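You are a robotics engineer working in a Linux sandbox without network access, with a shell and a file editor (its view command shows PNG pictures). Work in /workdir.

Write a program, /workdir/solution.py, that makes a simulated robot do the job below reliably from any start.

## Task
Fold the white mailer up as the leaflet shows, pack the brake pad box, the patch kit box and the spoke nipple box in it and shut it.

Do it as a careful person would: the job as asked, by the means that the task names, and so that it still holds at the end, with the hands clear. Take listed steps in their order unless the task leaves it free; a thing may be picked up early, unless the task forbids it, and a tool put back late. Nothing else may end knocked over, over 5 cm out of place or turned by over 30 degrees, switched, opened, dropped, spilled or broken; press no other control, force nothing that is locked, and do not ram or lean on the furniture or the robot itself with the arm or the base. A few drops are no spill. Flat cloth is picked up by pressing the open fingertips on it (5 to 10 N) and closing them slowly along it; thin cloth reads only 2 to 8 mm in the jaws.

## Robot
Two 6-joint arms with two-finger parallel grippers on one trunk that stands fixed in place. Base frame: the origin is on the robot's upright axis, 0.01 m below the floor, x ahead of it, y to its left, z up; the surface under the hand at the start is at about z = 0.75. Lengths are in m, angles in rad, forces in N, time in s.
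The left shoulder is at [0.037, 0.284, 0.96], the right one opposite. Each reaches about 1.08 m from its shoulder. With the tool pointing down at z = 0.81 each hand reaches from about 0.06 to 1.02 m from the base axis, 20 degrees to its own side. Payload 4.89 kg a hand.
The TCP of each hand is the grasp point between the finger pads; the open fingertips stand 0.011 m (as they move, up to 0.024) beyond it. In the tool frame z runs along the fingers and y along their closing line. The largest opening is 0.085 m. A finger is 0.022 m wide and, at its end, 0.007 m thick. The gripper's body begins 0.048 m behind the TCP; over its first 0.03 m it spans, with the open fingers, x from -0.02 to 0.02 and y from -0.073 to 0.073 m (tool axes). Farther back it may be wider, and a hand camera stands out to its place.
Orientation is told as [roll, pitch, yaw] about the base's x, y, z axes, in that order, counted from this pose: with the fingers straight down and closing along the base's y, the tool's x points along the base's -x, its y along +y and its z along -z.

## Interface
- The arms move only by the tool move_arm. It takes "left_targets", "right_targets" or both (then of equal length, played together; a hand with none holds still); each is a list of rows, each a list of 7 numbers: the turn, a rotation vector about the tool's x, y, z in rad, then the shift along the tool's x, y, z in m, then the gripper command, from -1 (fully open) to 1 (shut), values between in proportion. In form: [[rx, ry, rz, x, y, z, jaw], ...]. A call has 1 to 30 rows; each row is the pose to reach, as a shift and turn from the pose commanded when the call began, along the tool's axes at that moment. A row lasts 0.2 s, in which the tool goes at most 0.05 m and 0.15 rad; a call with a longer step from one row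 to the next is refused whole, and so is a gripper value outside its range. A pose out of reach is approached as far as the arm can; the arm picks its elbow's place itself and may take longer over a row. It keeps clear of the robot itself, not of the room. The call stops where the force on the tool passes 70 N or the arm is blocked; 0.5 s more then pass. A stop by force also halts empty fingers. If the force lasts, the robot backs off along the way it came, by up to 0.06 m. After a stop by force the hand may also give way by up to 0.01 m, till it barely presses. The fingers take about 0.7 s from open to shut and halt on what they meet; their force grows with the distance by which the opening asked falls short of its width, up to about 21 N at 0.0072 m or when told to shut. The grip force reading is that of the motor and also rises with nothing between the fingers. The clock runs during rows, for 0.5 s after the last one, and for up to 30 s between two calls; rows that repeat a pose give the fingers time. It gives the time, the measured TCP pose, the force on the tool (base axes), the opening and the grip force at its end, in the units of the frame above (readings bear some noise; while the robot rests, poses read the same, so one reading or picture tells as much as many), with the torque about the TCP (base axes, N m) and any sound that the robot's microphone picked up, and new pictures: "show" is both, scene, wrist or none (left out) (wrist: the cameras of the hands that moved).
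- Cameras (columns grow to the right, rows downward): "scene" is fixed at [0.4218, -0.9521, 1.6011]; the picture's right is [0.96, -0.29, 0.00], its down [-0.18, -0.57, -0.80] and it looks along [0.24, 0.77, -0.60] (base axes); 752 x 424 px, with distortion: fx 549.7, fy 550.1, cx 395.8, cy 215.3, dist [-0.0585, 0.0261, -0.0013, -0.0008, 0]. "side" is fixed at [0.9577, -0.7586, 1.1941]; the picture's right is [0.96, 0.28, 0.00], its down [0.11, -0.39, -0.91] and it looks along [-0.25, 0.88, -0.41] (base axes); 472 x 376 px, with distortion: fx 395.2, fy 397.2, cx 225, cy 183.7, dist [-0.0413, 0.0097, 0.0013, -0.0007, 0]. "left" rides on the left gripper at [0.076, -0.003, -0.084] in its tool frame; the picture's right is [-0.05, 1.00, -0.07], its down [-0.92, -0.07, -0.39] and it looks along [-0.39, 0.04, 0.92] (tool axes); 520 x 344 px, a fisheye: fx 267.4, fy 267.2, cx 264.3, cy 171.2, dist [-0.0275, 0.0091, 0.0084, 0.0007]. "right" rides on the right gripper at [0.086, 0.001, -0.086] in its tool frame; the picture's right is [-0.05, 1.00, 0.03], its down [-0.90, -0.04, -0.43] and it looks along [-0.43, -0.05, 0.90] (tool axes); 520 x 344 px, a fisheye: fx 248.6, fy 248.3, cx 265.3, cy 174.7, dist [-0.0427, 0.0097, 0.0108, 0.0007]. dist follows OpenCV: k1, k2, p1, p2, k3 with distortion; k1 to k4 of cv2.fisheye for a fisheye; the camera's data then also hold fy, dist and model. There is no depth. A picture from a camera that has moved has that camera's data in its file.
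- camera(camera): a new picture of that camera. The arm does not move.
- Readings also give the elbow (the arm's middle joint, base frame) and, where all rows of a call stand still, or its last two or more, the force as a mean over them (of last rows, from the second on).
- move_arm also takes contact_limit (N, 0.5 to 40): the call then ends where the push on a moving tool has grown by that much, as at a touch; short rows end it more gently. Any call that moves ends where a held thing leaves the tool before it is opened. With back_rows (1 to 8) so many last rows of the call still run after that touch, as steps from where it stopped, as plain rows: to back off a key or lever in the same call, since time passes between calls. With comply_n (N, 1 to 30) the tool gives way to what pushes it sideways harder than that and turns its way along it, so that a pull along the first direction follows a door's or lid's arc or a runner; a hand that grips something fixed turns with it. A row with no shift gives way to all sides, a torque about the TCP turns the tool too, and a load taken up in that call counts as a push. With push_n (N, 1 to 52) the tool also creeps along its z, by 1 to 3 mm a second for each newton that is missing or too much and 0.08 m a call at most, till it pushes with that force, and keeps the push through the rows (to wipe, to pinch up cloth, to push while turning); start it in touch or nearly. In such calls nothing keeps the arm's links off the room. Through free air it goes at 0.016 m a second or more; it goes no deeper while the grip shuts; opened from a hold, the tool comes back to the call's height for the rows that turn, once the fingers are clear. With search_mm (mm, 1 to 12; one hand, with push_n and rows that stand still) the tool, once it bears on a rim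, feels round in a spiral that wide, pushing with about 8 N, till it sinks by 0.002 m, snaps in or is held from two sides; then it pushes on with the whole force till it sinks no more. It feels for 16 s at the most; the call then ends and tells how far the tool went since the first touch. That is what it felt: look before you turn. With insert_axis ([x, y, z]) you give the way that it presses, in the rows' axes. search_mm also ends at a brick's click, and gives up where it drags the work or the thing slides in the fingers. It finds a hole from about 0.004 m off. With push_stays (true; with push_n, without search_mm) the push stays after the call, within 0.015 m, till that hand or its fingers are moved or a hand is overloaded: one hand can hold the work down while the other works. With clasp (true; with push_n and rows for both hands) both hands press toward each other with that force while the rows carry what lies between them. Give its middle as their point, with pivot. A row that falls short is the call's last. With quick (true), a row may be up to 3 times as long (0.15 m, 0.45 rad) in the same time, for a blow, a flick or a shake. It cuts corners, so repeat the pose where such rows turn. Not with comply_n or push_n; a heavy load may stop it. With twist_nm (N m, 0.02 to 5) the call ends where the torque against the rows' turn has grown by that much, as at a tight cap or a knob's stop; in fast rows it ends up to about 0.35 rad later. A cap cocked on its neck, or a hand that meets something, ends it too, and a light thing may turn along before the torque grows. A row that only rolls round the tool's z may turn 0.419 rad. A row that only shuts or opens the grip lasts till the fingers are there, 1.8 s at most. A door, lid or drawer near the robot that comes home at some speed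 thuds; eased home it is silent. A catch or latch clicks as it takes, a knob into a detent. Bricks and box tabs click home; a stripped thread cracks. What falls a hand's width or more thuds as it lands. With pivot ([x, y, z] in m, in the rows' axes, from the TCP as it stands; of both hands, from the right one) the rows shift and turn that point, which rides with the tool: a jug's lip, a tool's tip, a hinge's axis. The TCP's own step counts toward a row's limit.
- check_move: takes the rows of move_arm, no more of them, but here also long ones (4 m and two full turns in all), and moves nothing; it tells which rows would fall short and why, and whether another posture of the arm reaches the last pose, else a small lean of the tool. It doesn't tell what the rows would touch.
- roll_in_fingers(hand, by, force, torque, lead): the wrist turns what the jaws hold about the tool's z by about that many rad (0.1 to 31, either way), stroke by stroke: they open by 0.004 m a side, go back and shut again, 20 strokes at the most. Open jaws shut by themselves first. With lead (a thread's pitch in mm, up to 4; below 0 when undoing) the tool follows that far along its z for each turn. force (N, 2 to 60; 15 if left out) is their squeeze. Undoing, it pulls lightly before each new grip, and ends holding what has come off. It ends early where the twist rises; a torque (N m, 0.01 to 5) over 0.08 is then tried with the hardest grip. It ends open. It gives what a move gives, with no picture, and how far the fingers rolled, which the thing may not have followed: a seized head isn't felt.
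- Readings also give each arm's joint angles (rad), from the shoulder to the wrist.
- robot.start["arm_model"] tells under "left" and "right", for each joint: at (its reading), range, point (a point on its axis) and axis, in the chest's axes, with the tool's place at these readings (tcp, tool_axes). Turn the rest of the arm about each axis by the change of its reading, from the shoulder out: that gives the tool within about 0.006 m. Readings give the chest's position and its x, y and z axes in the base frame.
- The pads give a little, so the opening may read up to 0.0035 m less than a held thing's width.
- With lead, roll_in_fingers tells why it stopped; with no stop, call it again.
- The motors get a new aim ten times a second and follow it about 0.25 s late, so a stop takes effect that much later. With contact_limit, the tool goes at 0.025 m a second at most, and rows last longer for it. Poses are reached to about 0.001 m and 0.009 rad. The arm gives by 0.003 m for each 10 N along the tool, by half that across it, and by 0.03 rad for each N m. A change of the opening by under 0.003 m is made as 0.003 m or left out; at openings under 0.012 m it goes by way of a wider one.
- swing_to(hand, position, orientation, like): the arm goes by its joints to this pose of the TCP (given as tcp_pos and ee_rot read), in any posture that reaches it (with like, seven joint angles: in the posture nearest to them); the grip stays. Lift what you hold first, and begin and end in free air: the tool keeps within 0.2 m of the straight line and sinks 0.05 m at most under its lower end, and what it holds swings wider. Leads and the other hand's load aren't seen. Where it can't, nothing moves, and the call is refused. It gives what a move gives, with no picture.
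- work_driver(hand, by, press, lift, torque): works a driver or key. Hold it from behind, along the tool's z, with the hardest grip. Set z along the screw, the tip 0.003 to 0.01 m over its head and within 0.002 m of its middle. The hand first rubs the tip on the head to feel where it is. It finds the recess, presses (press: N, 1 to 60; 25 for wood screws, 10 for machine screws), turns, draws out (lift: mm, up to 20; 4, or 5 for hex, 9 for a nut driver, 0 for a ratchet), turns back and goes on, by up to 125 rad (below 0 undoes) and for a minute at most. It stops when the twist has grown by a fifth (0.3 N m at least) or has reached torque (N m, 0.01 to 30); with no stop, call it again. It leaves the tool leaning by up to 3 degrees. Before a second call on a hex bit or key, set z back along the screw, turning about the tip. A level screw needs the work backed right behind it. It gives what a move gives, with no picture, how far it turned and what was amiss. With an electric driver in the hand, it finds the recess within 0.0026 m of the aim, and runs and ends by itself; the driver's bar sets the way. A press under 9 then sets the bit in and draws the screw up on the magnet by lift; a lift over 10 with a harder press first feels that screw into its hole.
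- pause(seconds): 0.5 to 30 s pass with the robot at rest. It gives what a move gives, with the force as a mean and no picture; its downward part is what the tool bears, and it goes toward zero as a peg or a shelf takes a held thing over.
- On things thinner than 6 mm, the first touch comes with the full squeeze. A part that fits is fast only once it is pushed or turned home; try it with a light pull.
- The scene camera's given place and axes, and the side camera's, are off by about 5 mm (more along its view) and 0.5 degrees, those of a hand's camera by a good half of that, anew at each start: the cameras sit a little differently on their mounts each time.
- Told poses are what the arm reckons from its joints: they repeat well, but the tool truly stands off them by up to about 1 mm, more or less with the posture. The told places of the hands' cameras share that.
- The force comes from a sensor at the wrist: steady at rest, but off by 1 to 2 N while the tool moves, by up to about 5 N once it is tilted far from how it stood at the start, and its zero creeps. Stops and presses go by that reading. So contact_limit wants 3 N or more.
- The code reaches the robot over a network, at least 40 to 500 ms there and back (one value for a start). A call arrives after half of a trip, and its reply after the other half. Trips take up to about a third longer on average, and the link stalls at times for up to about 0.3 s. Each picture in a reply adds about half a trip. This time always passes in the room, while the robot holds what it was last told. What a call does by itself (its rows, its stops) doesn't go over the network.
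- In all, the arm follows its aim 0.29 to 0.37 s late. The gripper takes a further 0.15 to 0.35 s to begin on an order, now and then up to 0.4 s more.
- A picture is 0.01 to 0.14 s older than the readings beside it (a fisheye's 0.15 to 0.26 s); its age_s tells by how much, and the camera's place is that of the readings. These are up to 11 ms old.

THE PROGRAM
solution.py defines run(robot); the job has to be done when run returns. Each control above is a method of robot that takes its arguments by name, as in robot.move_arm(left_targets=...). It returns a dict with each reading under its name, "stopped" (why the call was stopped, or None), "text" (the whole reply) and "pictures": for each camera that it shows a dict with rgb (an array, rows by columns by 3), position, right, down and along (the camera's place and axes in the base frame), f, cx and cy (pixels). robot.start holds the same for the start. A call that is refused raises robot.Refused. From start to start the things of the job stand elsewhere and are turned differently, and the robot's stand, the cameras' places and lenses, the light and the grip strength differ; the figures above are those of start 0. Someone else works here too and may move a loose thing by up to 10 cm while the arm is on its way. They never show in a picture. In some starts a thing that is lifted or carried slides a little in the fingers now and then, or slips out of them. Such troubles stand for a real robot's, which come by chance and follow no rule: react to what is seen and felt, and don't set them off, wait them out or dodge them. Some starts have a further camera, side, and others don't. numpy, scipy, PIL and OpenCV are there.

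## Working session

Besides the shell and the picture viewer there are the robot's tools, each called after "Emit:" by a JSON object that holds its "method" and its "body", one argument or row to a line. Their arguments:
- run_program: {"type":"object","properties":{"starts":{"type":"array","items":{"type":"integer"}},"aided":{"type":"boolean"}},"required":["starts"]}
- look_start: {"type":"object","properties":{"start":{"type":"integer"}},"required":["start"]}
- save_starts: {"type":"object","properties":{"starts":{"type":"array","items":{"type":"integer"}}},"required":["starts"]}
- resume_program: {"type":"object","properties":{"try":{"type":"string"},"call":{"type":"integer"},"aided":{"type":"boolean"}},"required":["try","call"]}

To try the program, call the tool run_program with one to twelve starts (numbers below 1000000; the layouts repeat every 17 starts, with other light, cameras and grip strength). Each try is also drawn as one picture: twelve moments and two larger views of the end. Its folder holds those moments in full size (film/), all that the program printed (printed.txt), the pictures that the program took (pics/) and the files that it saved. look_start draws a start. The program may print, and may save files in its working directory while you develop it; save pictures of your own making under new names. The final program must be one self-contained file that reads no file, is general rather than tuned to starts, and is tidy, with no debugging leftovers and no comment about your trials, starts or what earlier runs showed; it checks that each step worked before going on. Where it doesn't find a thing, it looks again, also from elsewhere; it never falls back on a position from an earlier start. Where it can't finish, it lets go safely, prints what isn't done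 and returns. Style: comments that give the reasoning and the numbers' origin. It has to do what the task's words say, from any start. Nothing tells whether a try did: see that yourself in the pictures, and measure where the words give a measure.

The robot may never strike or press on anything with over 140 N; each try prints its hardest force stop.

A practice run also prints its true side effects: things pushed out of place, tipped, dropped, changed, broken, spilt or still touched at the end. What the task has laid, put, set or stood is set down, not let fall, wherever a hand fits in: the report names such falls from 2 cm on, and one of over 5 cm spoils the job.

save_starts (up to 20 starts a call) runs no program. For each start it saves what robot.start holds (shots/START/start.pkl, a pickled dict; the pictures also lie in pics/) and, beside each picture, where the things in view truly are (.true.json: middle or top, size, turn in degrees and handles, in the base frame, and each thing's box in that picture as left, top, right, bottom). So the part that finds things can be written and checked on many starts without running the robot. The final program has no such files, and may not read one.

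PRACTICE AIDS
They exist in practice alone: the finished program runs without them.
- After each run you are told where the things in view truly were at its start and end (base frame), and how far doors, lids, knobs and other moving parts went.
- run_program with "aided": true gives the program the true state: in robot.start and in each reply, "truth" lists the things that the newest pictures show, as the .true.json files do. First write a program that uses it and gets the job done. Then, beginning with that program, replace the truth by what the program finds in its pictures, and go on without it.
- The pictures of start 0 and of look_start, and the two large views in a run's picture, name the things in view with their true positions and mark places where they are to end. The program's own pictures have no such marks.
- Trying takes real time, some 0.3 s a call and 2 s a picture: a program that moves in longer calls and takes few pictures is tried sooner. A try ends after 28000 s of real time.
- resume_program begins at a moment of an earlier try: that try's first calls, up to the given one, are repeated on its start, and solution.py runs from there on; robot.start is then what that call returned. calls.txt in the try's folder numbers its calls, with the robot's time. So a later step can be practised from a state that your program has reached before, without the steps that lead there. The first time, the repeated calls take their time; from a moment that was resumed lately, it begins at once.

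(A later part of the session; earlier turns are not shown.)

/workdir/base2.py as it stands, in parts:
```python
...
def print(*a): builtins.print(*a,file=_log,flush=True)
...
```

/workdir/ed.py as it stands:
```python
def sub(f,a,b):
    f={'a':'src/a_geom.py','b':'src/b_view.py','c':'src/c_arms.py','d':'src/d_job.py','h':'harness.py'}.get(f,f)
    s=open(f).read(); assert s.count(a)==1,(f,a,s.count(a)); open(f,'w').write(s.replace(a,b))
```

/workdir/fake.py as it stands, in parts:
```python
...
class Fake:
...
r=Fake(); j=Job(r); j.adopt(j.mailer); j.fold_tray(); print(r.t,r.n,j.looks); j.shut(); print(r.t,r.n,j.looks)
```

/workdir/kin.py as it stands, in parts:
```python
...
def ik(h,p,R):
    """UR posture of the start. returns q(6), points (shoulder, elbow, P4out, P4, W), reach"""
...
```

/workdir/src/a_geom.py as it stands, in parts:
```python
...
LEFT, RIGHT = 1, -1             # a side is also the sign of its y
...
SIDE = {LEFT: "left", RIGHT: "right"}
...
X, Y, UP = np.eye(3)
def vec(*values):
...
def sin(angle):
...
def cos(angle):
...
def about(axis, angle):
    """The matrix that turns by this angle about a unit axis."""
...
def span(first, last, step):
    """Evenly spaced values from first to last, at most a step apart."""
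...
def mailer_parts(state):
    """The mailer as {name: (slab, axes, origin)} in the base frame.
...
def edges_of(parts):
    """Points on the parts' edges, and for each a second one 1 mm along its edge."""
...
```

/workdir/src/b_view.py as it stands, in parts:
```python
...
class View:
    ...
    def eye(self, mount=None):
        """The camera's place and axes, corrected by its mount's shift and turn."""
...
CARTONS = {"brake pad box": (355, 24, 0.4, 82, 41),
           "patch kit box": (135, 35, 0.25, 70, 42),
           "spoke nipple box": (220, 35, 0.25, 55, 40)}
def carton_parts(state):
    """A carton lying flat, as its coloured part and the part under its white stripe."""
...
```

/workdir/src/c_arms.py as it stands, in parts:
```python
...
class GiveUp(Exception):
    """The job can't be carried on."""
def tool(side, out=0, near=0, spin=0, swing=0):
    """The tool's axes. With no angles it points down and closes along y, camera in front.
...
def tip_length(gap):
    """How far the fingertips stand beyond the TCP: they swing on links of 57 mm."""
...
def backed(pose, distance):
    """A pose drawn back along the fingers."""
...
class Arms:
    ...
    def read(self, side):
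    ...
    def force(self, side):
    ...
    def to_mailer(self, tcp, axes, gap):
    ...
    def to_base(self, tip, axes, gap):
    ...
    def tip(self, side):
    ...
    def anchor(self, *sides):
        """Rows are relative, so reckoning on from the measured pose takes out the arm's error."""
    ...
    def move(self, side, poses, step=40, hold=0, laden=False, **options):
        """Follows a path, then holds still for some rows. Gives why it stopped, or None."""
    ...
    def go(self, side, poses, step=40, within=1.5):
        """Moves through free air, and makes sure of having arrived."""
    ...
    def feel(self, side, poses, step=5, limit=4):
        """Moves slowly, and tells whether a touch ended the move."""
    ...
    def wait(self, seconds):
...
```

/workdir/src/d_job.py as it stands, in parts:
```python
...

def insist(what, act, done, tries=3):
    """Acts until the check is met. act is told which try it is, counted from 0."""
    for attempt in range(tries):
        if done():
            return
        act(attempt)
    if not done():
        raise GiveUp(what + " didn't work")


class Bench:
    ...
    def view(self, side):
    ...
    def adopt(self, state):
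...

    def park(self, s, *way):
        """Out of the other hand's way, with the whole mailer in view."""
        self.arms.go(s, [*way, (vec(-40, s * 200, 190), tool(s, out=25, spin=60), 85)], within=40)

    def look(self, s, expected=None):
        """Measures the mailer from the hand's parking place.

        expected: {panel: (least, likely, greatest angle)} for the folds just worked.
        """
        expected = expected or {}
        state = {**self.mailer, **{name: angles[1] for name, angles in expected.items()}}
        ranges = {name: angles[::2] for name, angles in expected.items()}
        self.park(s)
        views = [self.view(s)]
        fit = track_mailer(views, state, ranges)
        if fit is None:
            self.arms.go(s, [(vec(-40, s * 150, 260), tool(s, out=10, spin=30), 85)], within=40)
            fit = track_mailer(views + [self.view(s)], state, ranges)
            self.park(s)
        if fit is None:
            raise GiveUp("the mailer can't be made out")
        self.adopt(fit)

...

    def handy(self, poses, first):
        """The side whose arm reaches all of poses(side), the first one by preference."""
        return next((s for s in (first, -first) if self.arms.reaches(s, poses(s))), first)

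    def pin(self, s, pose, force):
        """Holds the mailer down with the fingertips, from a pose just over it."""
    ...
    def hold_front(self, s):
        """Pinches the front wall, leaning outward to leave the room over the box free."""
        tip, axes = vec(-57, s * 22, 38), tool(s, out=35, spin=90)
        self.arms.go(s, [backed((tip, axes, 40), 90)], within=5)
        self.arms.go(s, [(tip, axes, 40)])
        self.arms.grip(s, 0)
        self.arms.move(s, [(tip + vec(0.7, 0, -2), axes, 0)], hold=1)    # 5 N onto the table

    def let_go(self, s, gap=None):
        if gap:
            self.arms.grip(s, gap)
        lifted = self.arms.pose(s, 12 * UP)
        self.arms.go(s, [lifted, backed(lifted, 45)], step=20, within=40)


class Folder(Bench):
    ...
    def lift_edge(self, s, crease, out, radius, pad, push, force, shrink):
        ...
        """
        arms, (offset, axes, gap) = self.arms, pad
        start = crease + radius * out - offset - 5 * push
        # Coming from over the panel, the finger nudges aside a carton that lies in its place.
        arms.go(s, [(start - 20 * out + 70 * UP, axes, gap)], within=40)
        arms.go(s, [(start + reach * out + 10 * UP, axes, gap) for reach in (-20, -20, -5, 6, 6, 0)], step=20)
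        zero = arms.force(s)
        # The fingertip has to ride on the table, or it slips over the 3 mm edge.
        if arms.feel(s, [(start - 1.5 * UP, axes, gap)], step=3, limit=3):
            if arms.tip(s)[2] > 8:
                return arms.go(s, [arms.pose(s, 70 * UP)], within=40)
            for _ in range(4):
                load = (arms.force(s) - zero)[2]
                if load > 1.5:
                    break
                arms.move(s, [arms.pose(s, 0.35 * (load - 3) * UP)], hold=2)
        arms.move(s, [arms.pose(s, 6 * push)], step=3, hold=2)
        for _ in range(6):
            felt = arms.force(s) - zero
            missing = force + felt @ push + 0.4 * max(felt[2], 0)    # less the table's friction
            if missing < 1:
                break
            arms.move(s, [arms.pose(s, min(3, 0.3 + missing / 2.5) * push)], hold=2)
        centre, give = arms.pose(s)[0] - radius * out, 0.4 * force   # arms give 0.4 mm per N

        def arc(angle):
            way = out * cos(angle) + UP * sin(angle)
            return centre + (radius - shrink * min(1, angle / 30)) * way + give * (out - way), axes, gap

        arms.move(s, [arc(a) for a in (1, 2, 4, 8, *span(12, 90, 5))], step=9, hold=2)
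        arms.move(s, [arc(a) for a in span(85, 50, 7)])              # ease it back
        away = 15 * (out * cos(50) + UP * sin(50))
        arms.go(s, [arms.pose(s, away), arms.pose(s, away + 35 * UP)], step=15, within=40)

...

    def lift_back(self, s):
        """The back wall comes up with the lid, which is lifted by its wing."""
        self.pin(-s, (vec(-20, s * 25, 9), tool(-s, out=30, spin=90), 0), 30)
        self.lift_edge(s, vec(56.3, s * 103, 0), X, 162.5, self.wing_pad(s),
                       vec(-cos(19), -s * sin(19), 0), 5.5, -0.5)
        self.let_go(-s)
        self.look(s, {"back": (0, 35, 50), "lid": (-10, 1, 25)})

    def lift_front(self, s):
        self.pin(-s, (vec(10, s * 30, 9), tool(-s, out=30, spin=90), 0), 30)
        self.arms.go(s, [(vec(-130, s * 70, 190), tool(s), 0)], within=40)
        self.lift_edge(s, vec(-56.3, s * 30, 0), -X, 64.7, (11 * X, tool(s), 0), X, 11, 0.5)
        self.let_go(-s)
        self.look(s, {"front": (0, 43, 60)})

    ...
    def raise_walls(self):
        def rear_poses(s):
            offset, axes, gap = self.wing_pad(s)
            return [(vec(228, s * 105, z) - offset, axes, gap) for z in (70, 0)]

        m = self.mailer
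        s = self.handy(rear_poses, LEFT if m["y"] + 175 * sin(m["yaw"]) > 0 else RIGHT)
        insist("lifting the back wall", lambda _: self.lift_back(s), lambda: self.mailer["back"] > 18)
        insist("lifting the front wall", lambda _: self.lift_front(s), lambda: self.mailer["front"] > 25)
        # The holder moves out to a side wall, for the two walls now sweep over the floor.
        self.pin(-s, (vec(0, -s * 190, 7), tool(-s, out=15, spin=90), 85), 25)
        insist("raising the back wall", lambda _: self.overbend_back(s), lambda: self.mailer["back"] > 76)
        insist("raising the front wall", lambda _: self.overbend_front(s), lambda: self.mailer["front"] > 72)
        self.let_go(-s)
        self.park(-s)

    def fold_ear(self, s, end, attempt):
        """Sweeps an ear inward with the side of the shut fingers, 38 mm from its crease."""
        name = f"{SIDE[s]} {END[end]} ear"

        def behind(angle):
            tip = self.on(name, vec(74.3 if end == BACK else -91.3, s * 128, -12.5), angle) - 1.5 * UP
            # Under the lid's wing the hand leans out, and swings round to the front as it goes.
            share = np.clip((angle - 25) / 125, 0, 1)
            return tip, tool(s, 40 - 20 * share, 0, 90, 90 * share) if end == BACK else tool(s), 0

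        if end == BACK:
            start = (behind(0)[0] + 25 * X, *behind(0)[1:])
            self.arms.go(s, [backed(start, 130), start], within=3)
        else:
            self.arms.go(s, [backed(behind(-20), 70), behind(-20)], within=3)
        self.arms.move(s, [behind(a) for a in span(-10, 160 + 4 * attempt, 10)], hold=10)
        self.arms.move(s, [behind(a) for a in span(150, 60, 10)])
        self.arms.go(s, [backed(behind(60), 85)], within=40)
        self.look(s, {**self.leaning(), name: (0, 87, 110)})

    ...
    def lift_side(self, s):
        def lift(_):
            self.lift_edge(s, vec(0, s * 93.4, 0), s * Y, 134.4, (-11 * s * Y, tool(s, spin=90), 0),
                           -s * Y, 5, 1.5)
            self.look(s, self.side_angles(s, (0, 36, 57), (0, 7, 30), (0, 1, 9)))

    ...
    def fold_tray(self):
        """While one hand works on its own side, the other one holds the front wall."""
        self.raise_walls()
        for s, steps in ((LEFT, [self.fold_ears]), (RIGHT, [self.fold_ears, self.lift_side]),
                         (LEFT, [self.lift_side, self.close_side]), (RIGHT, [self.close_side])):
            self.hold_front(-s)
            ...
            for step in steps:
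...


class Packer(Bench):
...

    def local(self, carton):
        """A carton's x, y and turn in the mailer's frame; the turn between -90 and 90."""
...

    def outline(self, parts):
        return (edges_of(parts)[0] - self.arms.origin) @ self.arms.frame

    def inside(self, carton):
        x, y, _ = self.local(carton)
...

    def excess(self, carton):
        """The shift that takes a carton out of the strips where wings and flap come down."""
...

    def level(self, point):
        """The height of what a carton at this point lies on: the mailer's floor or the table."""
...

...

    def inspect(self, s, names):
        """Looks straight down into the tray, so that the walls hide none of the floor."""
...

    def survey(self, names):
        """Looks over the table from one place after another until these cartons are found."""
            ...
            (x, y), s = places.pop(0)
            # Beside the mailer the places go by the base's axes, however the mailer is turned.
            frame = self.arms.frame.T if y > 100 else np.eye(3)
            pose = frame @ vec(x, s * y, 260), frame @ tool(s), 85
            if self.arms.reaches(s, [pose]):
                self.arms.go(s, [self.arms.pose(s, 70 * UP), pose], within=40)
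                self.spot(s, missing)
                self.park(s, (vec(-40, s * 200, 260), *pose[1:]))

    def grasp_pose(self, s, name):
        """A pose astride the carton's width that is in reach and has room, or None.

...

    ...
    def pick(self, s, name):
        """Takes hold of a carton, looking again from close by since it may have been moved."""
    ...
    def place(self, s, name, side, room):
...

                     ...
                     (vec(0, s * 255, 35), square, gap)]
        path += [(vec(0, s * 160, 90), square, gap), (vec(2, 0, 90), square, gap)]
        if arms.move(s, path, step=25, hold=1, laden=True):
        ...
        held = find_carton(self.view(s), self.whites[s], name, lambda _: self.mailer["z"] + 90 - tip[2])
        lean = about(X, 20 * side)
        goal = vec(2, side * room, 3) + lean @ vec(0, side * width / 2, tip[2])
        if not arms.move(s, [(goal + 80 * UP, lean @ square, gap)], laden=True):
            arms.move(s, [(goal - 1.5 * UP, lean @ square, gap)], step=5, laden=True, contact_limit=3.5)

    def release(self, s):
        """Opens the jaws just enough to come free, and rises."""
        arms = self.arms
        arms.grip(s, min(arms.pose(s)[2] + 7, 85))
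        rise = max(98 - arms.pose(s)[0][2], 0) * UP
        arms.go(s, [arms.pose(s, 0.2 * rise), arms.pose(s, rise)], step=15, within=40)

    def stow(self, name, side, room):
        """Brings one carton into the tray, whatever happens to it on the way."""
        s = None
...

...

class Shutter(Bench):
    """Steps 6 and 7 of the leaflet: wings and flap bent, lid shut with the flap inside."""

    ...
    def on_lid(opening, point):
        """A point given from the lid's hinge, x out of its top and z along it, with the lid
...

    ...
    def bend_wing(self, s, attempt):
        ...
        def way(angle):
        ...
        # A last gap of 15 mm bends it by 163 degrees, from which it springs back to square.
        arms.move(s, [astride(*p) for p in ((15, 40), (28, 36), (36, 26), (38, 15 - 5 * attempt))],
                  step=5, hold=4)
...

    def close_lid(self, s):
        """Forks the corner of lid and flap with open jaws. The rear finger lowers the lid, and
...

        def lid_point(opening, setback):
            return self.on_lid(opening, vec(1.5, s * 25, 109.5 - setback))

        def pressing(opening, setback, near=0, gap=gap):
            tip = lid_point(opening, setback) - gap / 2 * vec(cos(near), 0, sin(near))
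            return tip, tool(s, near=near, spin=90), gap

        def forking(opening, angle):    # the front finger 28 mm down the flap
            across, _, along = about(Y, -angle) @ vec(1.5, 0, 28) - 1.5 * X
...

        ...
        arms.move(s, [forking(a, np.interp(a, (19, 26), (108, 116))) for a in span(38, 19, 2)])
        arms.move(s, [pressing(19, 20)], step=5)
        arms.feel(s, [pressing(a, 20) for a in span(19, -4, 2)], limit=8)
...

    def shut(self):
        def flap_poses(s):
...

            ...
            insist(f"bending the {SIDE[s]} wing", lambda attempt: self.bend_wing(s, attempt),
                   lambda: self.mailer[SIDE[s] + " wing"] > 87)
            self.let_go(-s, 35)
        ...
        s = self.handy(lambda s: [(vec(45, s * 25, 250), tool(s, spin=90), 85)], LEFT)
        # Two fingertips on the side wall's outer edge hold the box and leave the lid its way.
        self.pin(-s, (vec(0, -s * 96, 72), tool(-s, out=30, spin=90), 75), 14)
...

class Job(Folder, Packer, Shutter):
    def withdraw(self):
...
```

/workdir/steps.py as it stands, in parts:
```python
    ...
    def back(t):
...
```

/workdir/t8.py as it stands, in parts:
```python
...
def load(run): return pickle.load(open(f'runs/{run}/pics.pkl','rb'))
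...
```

View /workdir/runs/032_start7/film/11_508s.png

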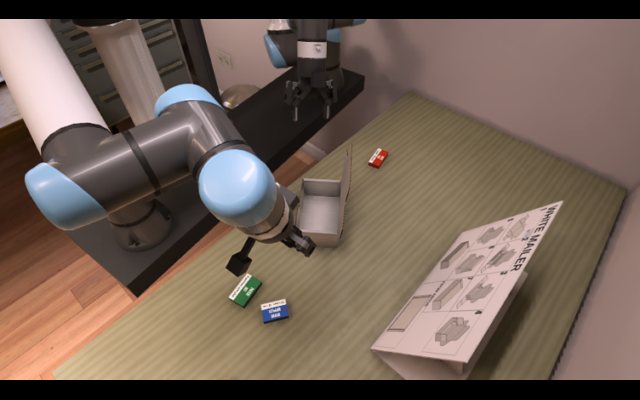

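```bash
cd /workdir && cat > t12.py <<'E'
from dv import *
exec(open('src/c_arms.py').read())
from kin import ik
def at(m,s,pose):
    F=about(UP,m[2]); tip,ax,g=pose; ax=F@ax; tcp=vec(m[0],m[1],742)+F@tip-tip_length(g)*ax[:,2]
    return ik(SIDE[s],tcp/1000,ax)
if __name__=='__main__':
    q,P,D=at((401,-99,32),1,(vec(-38,188,205),tool(1,out=25,spin=60),85))
    print(np.degrees(q),{k:v*1000 for k,v in P.items()},D)
E
python3 t12.py; python3 -c "
import pickle,numpy as np
s=pickle.load(open('/workdir/shots/7/start.pkl','rb'))
print(s['arm_model']['left'])"
```

```text
[ 39.3 -13.9 141.2 151.1  82.2  13. ] {'S': array([-27.5, 313.3, 960. ]), 'E2': array([-106.3,  377.9, 1372.6]), 'E': array([ -18.9,  484.6, 1372.6]), 'P3': array([ 222.4,  286.9, 1135.2]), 'P4': array([ 141.9,  188.7, 1135.2]), 'W': array([ 212.7,  130.7, 1175.6])} 0.273463626851118
{'at': [0.34348, 0.34278, 0.00017, 1.52228, 1.86523, 1.57027, 0.34366], 'range': [[-2.96706, 2.96706], [-1.65806, 1.95477], [0.0, 0.0], [0.03491, 2.86234], [-1.15192, 4.76475], [-2.96706, 2.96706], [-3.05433, 3.05433]], 'point': [[0.06, 0.42, 0.0], [0.0135, 0.2901, 0.0], [0.0135, 0.2901, 0.0], [0.1921, 0.3653, 0.4003], [0.5454, 0.239, 0.2866], [0.5026, 0.1194, 0.2866], [0.5968, 0.0857, 0.1866]], 'axis': [[0.0, 0.0, -1.0], [0.3368, 0.9416, 0.0], [0.0, 0.0, 0.0], [0.3368, 0.9416, 0.0], [-0.3368, -0.9416, 0.0], [0.9416, -0.3368, 0.0002], [0.0, 0.0005, 1.0]], 'slides': [False, False, False, False, False, False, False], 'tcp': [0.5968, 0.0856, 0.0446], 'tool_axes': [[-1.0, -0.0002, 0.0], [-0.0002, 1.0, -0.0005], [0.0, -0.0005, -1.0]]}
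```

```bash
cd /workdir && cp -r src old/src_ctx5 && cat > p1.py <<'E'
from ed import sub
# park square to the robot
sub('d','''        """Out of the other hand's way, with the whole mailer in view."""
        self.arms.go(s, [*way, (vec(-40, s * 200, 190), tool(s, out=25, spin=60), 85)], within=40)
''','''        """Out of the other hand's way, with the whole mailer in view."""
        self.arms.go(s, [*way, self.aloft(vec(-40, s * 200, 190), tool(s, out=25, spin=60))], within=40)
''')
sub('d','''    def park(self, s, *way):''','''    def aloft(self, point, axes):
        """A pose for looking. It goes by the robot's axes, however the mailer is turned."""
        return self.arms.frame.T @ point, self.arms.frame.T @ axes, 85

    def park(self, s, *way):''')
sub('d','[(vec(-40, s * 150, 260), tool(s, out=10, spin=30), 85)]','[self.aloft(vec(-40, s * 150, 260), tool(s, out=10, spin=30))]')
sub('d','''        self.arms.move(s, [(tip + vec(0.7, 0, -2), axes, 0)], hold=1)    # 5 N onto the table
''','''        # Card that is clamped between a hard pinch and the table chatters, so lift it a little.
        self.arms.move(s, [(tip + vec(0.7, 0, 1.5), axes, 0)], hold=1)
''')
# friction lift
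s=open('src/d_job.py').read()
a=s.index("        arms.move(s, [arms.pose(s, 6 * push)], step=3, hold=2)"); b=s.index("        away = 15 *")
s=s[:a]+'''        low = arms.tip(s)[2]

        def bear_on():
            for _ in range(6):
                felt = arms.force(s) - zero
                missing = force + felt @ push + 0.4 * max(felt[2], 0)    # less the table's friction
                if missing < 1:
                    break
                arms.move(s, [arms.pose(s, min(3, 0.3 + missing / 2.5) * push)], hold=2)

        arms.move(s, [arms.pose(s, 6 * push)], step=3, hold=2)
        bear_on()
        # Leaving the table upsets the push, so it is set once more 2 mm up.
        arms.move(s, [arms.pose(s, (2 + 0.5 * max((arms.force(s) - zero)[2], 0)) * UP)], step=1, hold=2)
        if (zero - arms.force(s)) @ push > force / 4:
            bear_on()
        first = np.degrees((arms.tip(s)[2] - low) / radius)
        spoke = radius - 0.4 * force                                 # arms give 0.4 mm per N
        centre = arms.pose(s)[0] - spoke * (out * cos(first) + UP * sin(first))

        def arc(angle):
            return centre + (spoke - shrink * min(1, angle / 30)) * (out * cos(angle) + UP * sin(angle)), axes, gap

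        arms.move(s, [arc(first + (90 - first) * k * k) for k in span(0.04, 1, 0.04)], hold=2)
        arms.move(s, [arc(a) for a in span(85, 50, 7)])              # ease it back
'''+s[b:]
open('src/d_job.py','w').write(s)
sub('d','''        if arms.feel(s, [(start - 1.5 * UP, axes, gap)], step=3, limit=3):
            if arms.tip(s)[2] > 8:
                return arms.go(s, [arms.pose(s, 70 * UP)], within=40)
            for _ in range(4):
                load = (arms.force(s) - zero)[2]
                if load > 1.5:
                    break
                arms.move(s, [arms.pose(s, 0.35 * (load - 3) * UP)], hold=2)
''','''        if arms.feel(s, [(start - 1.5 * UP, axes, gap)], step=3, limit=3) and arms.tip(s)[2] > 8:
            return arms.go(s, [arms.pose(s, 70 * UP)], within=40)
        for _ in range(4):
            load = (arms.force(s) - zero)[2]
            if load > 1.5:
                break
            arms.move(s, [arms.pose(s, 0.35 * (load - 3) * UP)], hold=2)
''')
sub('d','def lift_back(self, s):','def lift_back(self, s, attempt):')
sub('d','0), 5.5, -0.5)','0), 6.5 + attempt, -0.5)')
sub('d','def lift_front(self, s):','def lift_front(self, s, attempt):')
sub('d','X, 11, 0.5)','X, 12 + 3 * attempt, 1.5)')
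sub('d','''lambda _: self.lift_back(s), lambda: self.mailer["back"] > 18)''','''lambda attempt: self.lift_back(s, attempt),
               lambda: self.mailer["back"] > 18)''')
sub('d','''lambda _: self.lift_front(s), lambda: self.mailer["front"] > 25)''','''lambda attempt: self.lift_front(s, attempt),
               lambda: self.mailer["front"] > 25)''')
sub('d','def lift(_):','def lift(attempt):')
sub('d','-s * Y, 5, 1.5)','-s * Y, 5 + attempt, 1.5)')
sub('d','done, tries=3','done, tries=4')
# square up
sub('d','''    def fold_ear(self, s, end, attempt):''','''    def square_up(self):
        """Slides the mailer, clear of the cartons, to where the hands can lean out on both
        sides of it: square to the robot and 520 mm or more ahead of it. It goes back by
        140 mm at most, which is still well inside where its lid lay."""
        self.survey(list(CARTONS))
        points = np.vstack([edges_of(carton_parts(carton))[0] for carton in self.cartons.values()])
        now = vec(self.mailer["x"], self.mailer["y"], self.mailer["yaw"])

        def cost(path):
            rooms = [(np.abs((points - vec(x, y, 0)) @ about(UP, yaw))[:, :2] - (58, 230)).max(1).min()
                     for x, y, yaw in path]
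            x, y, yaw = path[-1]
            return abs(x - 520) + 0.3 * abs(y) + 4 * abs(yaw) + 2 * sum(max(20 - room, 0) for room in rooms)

        # The powers let the sideways shift and the turn come before or after the shift back.
        path = min(([now + k ** vec(1, *powers) * change for k in span(0.1, 1, 0.1)]
                    for change in product(span(0, 140, 20), span(-80, 80, 20), span(0, -now[2], 8))
                    for powers in product((0.4, 2), repeat=2)), key=cost)
        self.arms.go(LEFT, [self.arms.pose(LEFT, 80 * UP)], within=40)
        self.hold_front(RIGHT)
        hold, places = self.arms.pose(RIGHT), []
        for x, y, yaw in path:
            self.adopt({**self.mailer, "x": x, "y": y, "yaw": yaw})
            places.append(self.arms.to_base(*hold))
        self.arms.move(RIGHT, [self.arms.to_mailer(*place) for place in places], step=8, hold=1)

    def fold_ear(self, s, end, attempt):''')
sub('d','''        self.raise_walls()
        for s, steps''','''        self.raise_walls()
        self.square_up()
        for s, steps''')
sub('d','''        tip, axes = vec(-57, s * 22, 38), tool(s, out=35, spin=90)
''','''        tip, axes = vec(-57, s * 22, 38), tool(s, out=35, spin=90)
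        if np.linalg.norm(self.arms.tip(s) - tip) < 5:
            return
''')
# move the looking-for-cartons into Bench
s=open('src/d_job.py').read()
def cut(a,b):
    global s
    i=s.index(a); j=s.index(b,i); t=s[i:j]; s=s[:i]+s[j:]; return t
t=cut('    def local(self','    def outline(')+cut('    def inside(self','    def excess(')+cut('    def level(self','    def inspect(')+cut('    def survey(self','    def grasp_pose(')
s=s.replace('    def handy(self',t+'    def handy(self')
open('src/d_job.py','w').write(s)
sub('d','''            # Beside the mailer the places go by the base's axes, however the mailer is turned.
            frame = self.arms.frame.T if y > 100 else np.eye(3)
            pose = frame @ vec(x, s * y, 260), frame @ tool(s), 85
''','''            pose = self.aloft(vec(x, s * y, 260), tool(s))
''')
sub('d','self.park(s, (vec(-40, s * 200, 260), *pose[1:]))','self.park(s, self.aloft(vec(-40, s * 200, 260), tool(s)))')
# wings and lid
sub('d','15 - 5 * attempt','15 - 3.5 * attempt')
sub('d','" wing"] > 87)','" wing"] > 83)')
E
python3 p1.py && sed -n '/^class Packer/,/^class Shutter/p' src/d_job.py | head -40; python3 - <<'E'
import glob,json
S=set()
for f in glob.glob('/workdir/shots/*/pics/*.true.json'):
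    d=json.load(open(f)); d=d if isinstance(d,list) else d.get('things',d)
    for t in d:
        if t['name'].endswith('box'): S.add((t['name'][:5],f.split('/')[3],tuple(round(v*1000) for v in t['size']),round(t['tilt'])))
import numpy as np
for n in('brake','patch','spoke'):
    a=np.array([(*s[2],s[3]) for s in S if s[0]==n]); print(n,a.min(0),a.max(0))
E
```

```text
class Packer(Bench):
    """Sets the cartons side by side on the floor, lengthwise from front to back."""

    def outline(self, parts):
        return (edges_of(parts)[0] - self.arms.origin) @ self.arms.frame

    def excess(self, carton):
        """The shift that takes a carton out of the strips where wings and flap come down."""
        points = self.outline(carton_parts(carton))
        return (np.maximum(vec(-48, -78, -99) - points.min(0), 0)
                - np.maximum(points.max(0) - vec(99, 78, 99), 0))

    def inspect(self, s, names):
        """Looks straight down into the tray, so that the walls hide none of the floor."""
        self.arms.go(s, [(vec(0, 0, 150), tool(s), 85)], within=40)
        view = self.view(s)
        self.adopt(track_mailer([view], self.mailer, {}) or self.mailer)
        return self.spot(s, names, view)

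    def grasp_pose(self, s, name):
        """A pose astride the carton's width that is in reach and has room, or None.

        The wrist leans 8 degrees toward the camera, which later keeps it off the open lid.
        """
        carton = self.cartons[name]
        x, y, turn = self.local(carton)
        others = [carton_parts(other) for other in self.cartons.values() if other and other != carton]
        obstacles = np.vstack([self.outline(parts) for parts in (mailer_parts(self.mailer), *others)])
        swing = (s * turn + 120) % 180 - 120        # camera to the front or to the outside
        for extra, near in product((0, -180 * np.sign(swing)), (8, 0)):
            pose = vec(x, y, 4.5), tool(s, near=near, swing=swing + extra), carton["width"] + 14
            way = [(pose[0] + height * UP, *pose[1:]) for height in span(95, 0, 20)]
            if not any(touches(step, obstacles) for step in way) and self.arms.reaches(s, way):
                return pose
        return None

    def squeeze(self, s, width):
        """Closes on a carton with 3 to 7 N, since these cartons may cave in from 10 N on.

        The force grows by 3 to 6 N per mm. That takes steps finer than the jaws make, so
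brake [76 38 15  0] [86 43 17  0]
patch [65 39 15  0] [76 45 17  0]
spoke [51 37 15  0] [59 43 17  0]
```

```bash
cd /workdir && cat > p2.py <<'E'
from ed import sub
s=open('src/d_job.py').read()
def rep(a,b,new):
    global s
    i=s.index(a); j=s.index(b,i); s=s[:i]+new+s[j:]
rep('    def excess(','    def inspect(','''    def obstacles(self, name):
        others = [carton_parts(carton) for other, carton in self.cartons.items() if carton and other != name]
        return np.vstack([self.outline(parts) for parts in (mailer_parts(self.mailer), *others)])

''')
rep('        others = [carton_parts(other) for','        swing = (s * turn','''        obstacles = self.obstacles(name)
''')
rep('        path += [(vec(0, s * 160, 90)','    def release(','''        lean = about(X, 20 * side)
        goal = vec(3, side * room, 3) + lean @ vec(0, side * width / 2, tip[2])
        path += [(vec(0, s * 160, 90), square, gap), (vec(3, 0, 90), square, gap)]
        if arms.move(s, path, step=25, hold=1, laden=True):
            arms.feel(s, [arms.pose(s, (tip - arms.tip(s)) * UP)])
            return
        arms.anchor(s)
        arms.move(s, [(goal + 80 * UP, lean @ square, gap)])
        arms.feel(s, [(goal - 1.5 * UP, lean @ square, gap)], limit=3.5)
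        if arms.tip(s)[2] > goal[2] + 22:           # caught on a wall: back to the table for a new hold
            arms.move(s, [(goal + 80 * UP, lean @ square, gap)] + path[::-1], step=25)
            arms.feel(s, [(tip, axes, gap)])

''')
rep('    def stow(','class Shutter(','''    def shove(self, s, name, goal):
        """Slides a carton to an x and y, with the shut fingers pressing lightly on its top."""
        arms, carton, axes = self.arms, self.cartons[name], tool(s, near=8)
        x, y, _ = self.local(carton)
        top = vec(x, y - 6 * np.sign(y), carton["z"] + carton["height"] - self.mailer["z"])
        arms.go(s, [(top + 110 * UP, axes, 0)] * 4 + [(top + 8 * UP, axes, 0)])
        arms.feel(s, [(top - 5 * UP, axes, 0)], step=1, limit=3.5)
        arms.move(s, [arms.pose(s, vec(goal[0] - x, goal[1] - y, 0))], step=3, hold=1)
        arms.go(s, [arms.pose(s, 90 * UP), arms.pose(s, 110 * UP, 85)], within=40)

    def clearing(self, s, name):
        """A place near a carton that leaves the fingers more room."""
        place, obstacles = vec(*self.local(self.cartons[name])[:2]), self.obstacles(name)[:, :2]
        return max((place + 40 * vec(cos(angle), sin(angle)) for angle in range(0, 360, 20)),
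                   key=lambda p: min(np.linalg.norm(obstacles - p, axis=1).min(), 90)
                   - 0.2 * np.linalg.norm(p - (0, s * 250)))

    def fetch(self, name, side, room):
        """Brings one carton into the tray, whatever happens to it on the way."""
        s = None
        for _ in range(9):
            self.survey([name])
            carton = self.cartons[name]
            nearer = LEFT if self.local(carton)[1] > 0 else RIGHT
            if s and (s != nearer or self.inside(carton)):
                self.park(s)
            if self.inside(carton):
                return
            s = nearer
            if self.grasp_pose(s, name) is None:
                self.shove(s, name, self.clearing(s, name))
            else:
                if self.pick(s, name):
                    self.place(s, name, side, room)
                self.release(s)
            over_tray = np.abs(self.arms.tip(s)[:2]).max() < 90
            if not (self.inspect if over_tray else self.spot)(s, [name]):
                self.park(s)
        raise GiveUp(f"packing the {name} didn't work")

    def in_the_way(self, carton, side, room):
        """Whether a carton lies where the flap, a wing or the last carton has to come down."""
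        x, y, _ = self.outline(carton_parts(carton)).T
        return x.min() < -49 or np.abs(y).max() > 79.5 or (side and (side * y).min() < room - 4)

    def pack(self):
        # The outer two leave room for the last carton and a finger on either side of it.
        room = list(self.cartons.values())[-1]["width"] / 2 + 11.5
        for name, side in zip(CARTONS, (LEFT, RIGHT, 0)):
            self.fetch(name, side, room)
            s = side or RIGHT
            for _ in range(2):
                carton = self.cartons[name]
                if carton and self.in_the_way(carton, side, room):
                    self.hold_side(-s)
                    self.shove(s, name, (3, side * (room - 1 + carton["width"] / 2)))
                    self.let_go(-s)
                    self.park(-s)
                    self.inspect(s, [name])
                    self.park(s)


''')
rep('        def lid_point(opening','        def forking(','''        def pressing(opening, setback, near=0, gap=gap):
            return self.pressing(s, opening, setback, near, gap)

''')
rep('    def close_lid(','    def close_lid(','''    def pressing(self, s, opening, setback, near=-6, gap=62):
        """Open jaws with the rear fingertip on the lid, this far back from its front edge."""
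        point = self.on_lid(opening, vec(1.5, s * 25, 109.5 - setback))
        return point - gap / 2 * vec(cos(near), 0, sin(near)), tool(s, near=near, spin=90), gap

''')
rep('        arms.move(s, [pressing(19, 20)]','    def shut(','''        # The rear finger stays at its spot, for a sliding one would drag the box along.
        arms.move(s, [pressing(19, 50.6, near, 59 - near / 2) for near in span(14, -6, 4)])
        self.press_lid(s, 19, 50.6, 8)

    def press_lid(self, s, opening, setback, force):
        self.arms.feel(s, [self.pressing(s, a, setback) for a in span(opening, -6, 1.5)], limit=force)
        self.arms.wait(5)
        self.arms.go(s, [self.arms.pose(s, 12 * UP)], step=2, within=40)
        self.arms.go(s, [self.arms.pose(s, 70 * UP)], step=15, within=40)

    def shut_lid(self, s, attempt):
        self.hold_side(-s)
        opening = self.opening()
        if opening > 30:
            self.close_lid(s)
        else:                           # the flap is inside already
            start = self.pressing(s, opening + 8, 12)
            self.arms.go(s, [backed(start, 70), start])
            self.press_lid(s, opening + 8, 12, 8 + 4 * attempt)
        self.let_go(-s)
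        self.park(-s)
        self.look(s, {"lid": (0, 90, 93), "flap": (45, 88, 110)})

''')
rep("        # Two fingertips on the side wall's outer edge",'class Job(','''        insist("shutting the lid", lambda attempt: self.shut_lid(s, attempt), lambda: self.opening() < 3)


''')
rep('    def let_go(','    def let_go(','''    def hold_side(self, s):
        """Two fingertips on a side wall's outer edge hold the box and leave the lid its way."""
        self.pin(s, (vec(0, s * 96, 72), tool(s, out=30, spin=90), 75), 14)

''')
open('src/d_job.py','w').write(s)
E
python3 p2.py && cat fake.py | head -70
```

```text
# dry run of the job with an ideal robot, to catch slips of the pen
exec(''.join(open(f'src/{f}.py').read() for f in('a_geom','b_view','c_arms','d_job')))
class Fake:
    Refused=KeyError
    def __init__(o):
        o.P={h:[vec(.55,.2*s,1),tool(1),.085] for s,h in SIDE.items()}; o.t=0; o.n=0; o.start=o.rd()
    def rd(o):
        r={'stopped':None,'text':'','time':o.t,'heard':'click'}
        for h,(p,R,g) in o.P.items(): r.update({h+'_tcp_pos':p,h+'_ee_rot':Rotation.from_matrix(R@tool(1).T).as_euler('xyz'),h+'_finger_gap':g,h+'_contact_force':[0,0,0],h+'_grip_force':4})
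        return r
    def move_arm(o,**k):
        for h in o.P:
            if h+'_targets' in k:
                T=np.array(k[h+'_targets']); d=np.diff(np.vstack([np.zeros(7),T]),axis=0); assert np.linalg.norm(d[:,3:6],axis=1).max()<.05
                p,R,g=o.P[h]; o.P[h]=[p+R@T[-1,3:6],R@Rotation.from_rotvec(T[-1,:3]).as_matrix(),(1-T[-1,6])*.0425]; o.t+=.2*len(T)+.8; o.n+=1
        return o.rd()
    def check_move(o,**k): return {'text':''}
    def pause(o,seconds): o.t+=seconds; return o.rd()
def look(j,s,e=None): j.park(s); j.adopt({**j.mailer,**{k:v[1] for k,v in (e or {}).items()}}); j.looks=getattr(j,'looks',0)+1
Bench.look=look
r=Fake(); j=Job(r); j.adopt(j.mailer); j.fold_tray(); print(r.t,r.n,j.looks); j.shut(); print(r.t,r.n,j.looks)
```

```bash
cd /workdir && python3 - <<'E'
s=open('fake.py').read()
i=s.index('r=Fake()')
s=s[:i]+'''
import glob,json,time
np.set_printoptions(precision=0,suppress=True)
for st in range(17):
    T={}
    for f in glob.glob(f'shots/{st}/pics/*.true.json'):
        d=json.load(open(f)); d=d if isinstance(d,list) else d.get('things',d)
        for t in d: T[t['name']]=t
    m=T['white mailer']; r=Fake(); j=Job(r); j.adopt({**j.mailer,'x':m['centre'][0]*1000,'y':m['centre'][1]*1000,'yaw':m['yaw']+90})
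    for n in CARTONS:
        t=T[n]; j.cartons[n]=dict(x=t['centre'][0]*1000,y=t['centre'][1]*1000,z=742,yaw=t['yaw'],length=t['size'][0]*1000,width=t['size'][1]*1000,height=16)
    a=vec(*[j.mailer[k] for k in('x','y','yaw')]); t0=time.time(); j.fold_tray()
    print(st,a,vec(*[j.mailer[k] for k in('x','y','yaw')]),[vec(*j.local(c)) for c in j.cartons.values()],[j.grasp_pose(1 if n[0]=='b' else -1,n) is not None for n in CARTONS],round(time.time()-t0,1))
j.shove(1,'brake pad box',j.clearing(1,'brake pad box')); j.place(1,'brake pad box',1,32); j.shut(); print(r.t,r.n,j.looks)
'''
open('fake.py','w').write(s)
E
python3 fake.py | sed 's/array//g; s/  */ /g'
```

```text
0 [609. 14. 15.] [609. -6. 0.] [([-53., 353., 41.]), ([ 107., -279., 80.]), ([ 246., -158., -88.])] [True, True, True] 0.5
1 [626. 3. -14.] [626. 23. 0.] [([ 81., 298., 83.]), ([ -52., -305., 63.]), ([ 27., -317., 88.])] [True, True, True] 0.5
2 [648. 1. -10.] [648. 1. 0.] [([ 65., 371., 53.]), ([ -6., -341., 72.]), ([ 132., -286., 75.])] [True, True, True] 0.5
3 [581. 47. -3.] [581. 47. 0.] [([147., 282., -36.]), ([ -31., -290., 36.]), ([ 43., -373., 62.])] [True, True, True] 0.4
4 [434. -68. -18.] [514. 12. 0.] [([-60., 352., 12.]), ([ -76., -335., 81.]), ([ 65., -317., -84.])] [True, True, True] 0.6
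5 [646. -29. -19.] [646. -9. 0.] [([-10., 351., 27.]), ([ 18., -316., 77.]), ([ 125., -298., 85.])] [True, True, True] 0.6
6 [734. 70. -17.] [734. -10. 0.] [([-45., 402., 38.]), ([ 20., -295., -79.]), ([ 94., -274., -69.])] [True, True, True] 0.6
7 [ 395. -101. 32.] [515. -81. 0.] [([-95., 292., -86.]), ([-134., -305., -85.]), ([ -42., -305., 49.])] [True, True, True] 0.7
8 [704. 60. -9.] [704. 20. 0.] [([167., 309., -3.]), ([-142., -220., 52.]), ([ -43., -298., 45.])] [True, True, True] 0.5
9 [372. -33. -4.] [512. 47. 0.] [([-163., 332., -78.]), ([ -64., -300., -88.]), ([ 44., -322., -67.])] [True, True, True] 0.4
10 [377. 22. 36.] [517. 62. 0.] [([-156., 369., -29.]), ([ -82., -319., -90.]), ([ 11., -284., 85.])] [True, True, True] 0.8
11 [602. -2. 10.] [602. -2. 0.] [([ 1., 358., -73.]), ([ 46., -319., 73.]), ([ 145., -314., 84.])] [True, True, True] 0.5
12 [605. -47. 35.] [605. -7. 0.] [([-14., 296., -69.]), ([ 16., -293., 86.]), ([ 162., -326., -90.])] [True, True, True] 0.8
13 [432. 57. -15.] [512. 37. 0.] [([-123., 359., 81.]), ([ -20., -301., -90.]), ([ 107., -302., -56.])] [True, True, True] 0.5
14 [733. -20. -4.] [733. 0. 0.] [([ 66., 280., -6.]), ([ 68., -290., 60.]), ([ 148., -245., 71.])] [True, True, True] 0.4
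15 [422. -29. -3.] [522. -69. 0.] [([ 10., 301., -41.]), ([-121., -305., 74.]), ([ -18., -323., 67.])] [True, True, True] 0.4
16 [600. -4. -9.] [600. -4. 0.] [([-18., 330., 40.]), ([ 9., -318., -90.]), ([ 126., -356., -88.])] [True, True, True] 0.5Traceback (most recent call last):
  File "/workdir/fake.py", line 34, in <module>
    j.shove(1,'brake pad box',j.clearing(1,'brake pad box')); j.place(1,'brake pad box',1,32); j.shut(); print(r.t,r.n,j.looks)
                                                                                               ~~~~~~^^
  File "<string>", line 1349, in shut
  File "<string>", line 604, in insist
GiveUp: shutting the lid didn't work
```

```bash
cd /workdir && python3 mk.py T
```

```text
(no output)
```

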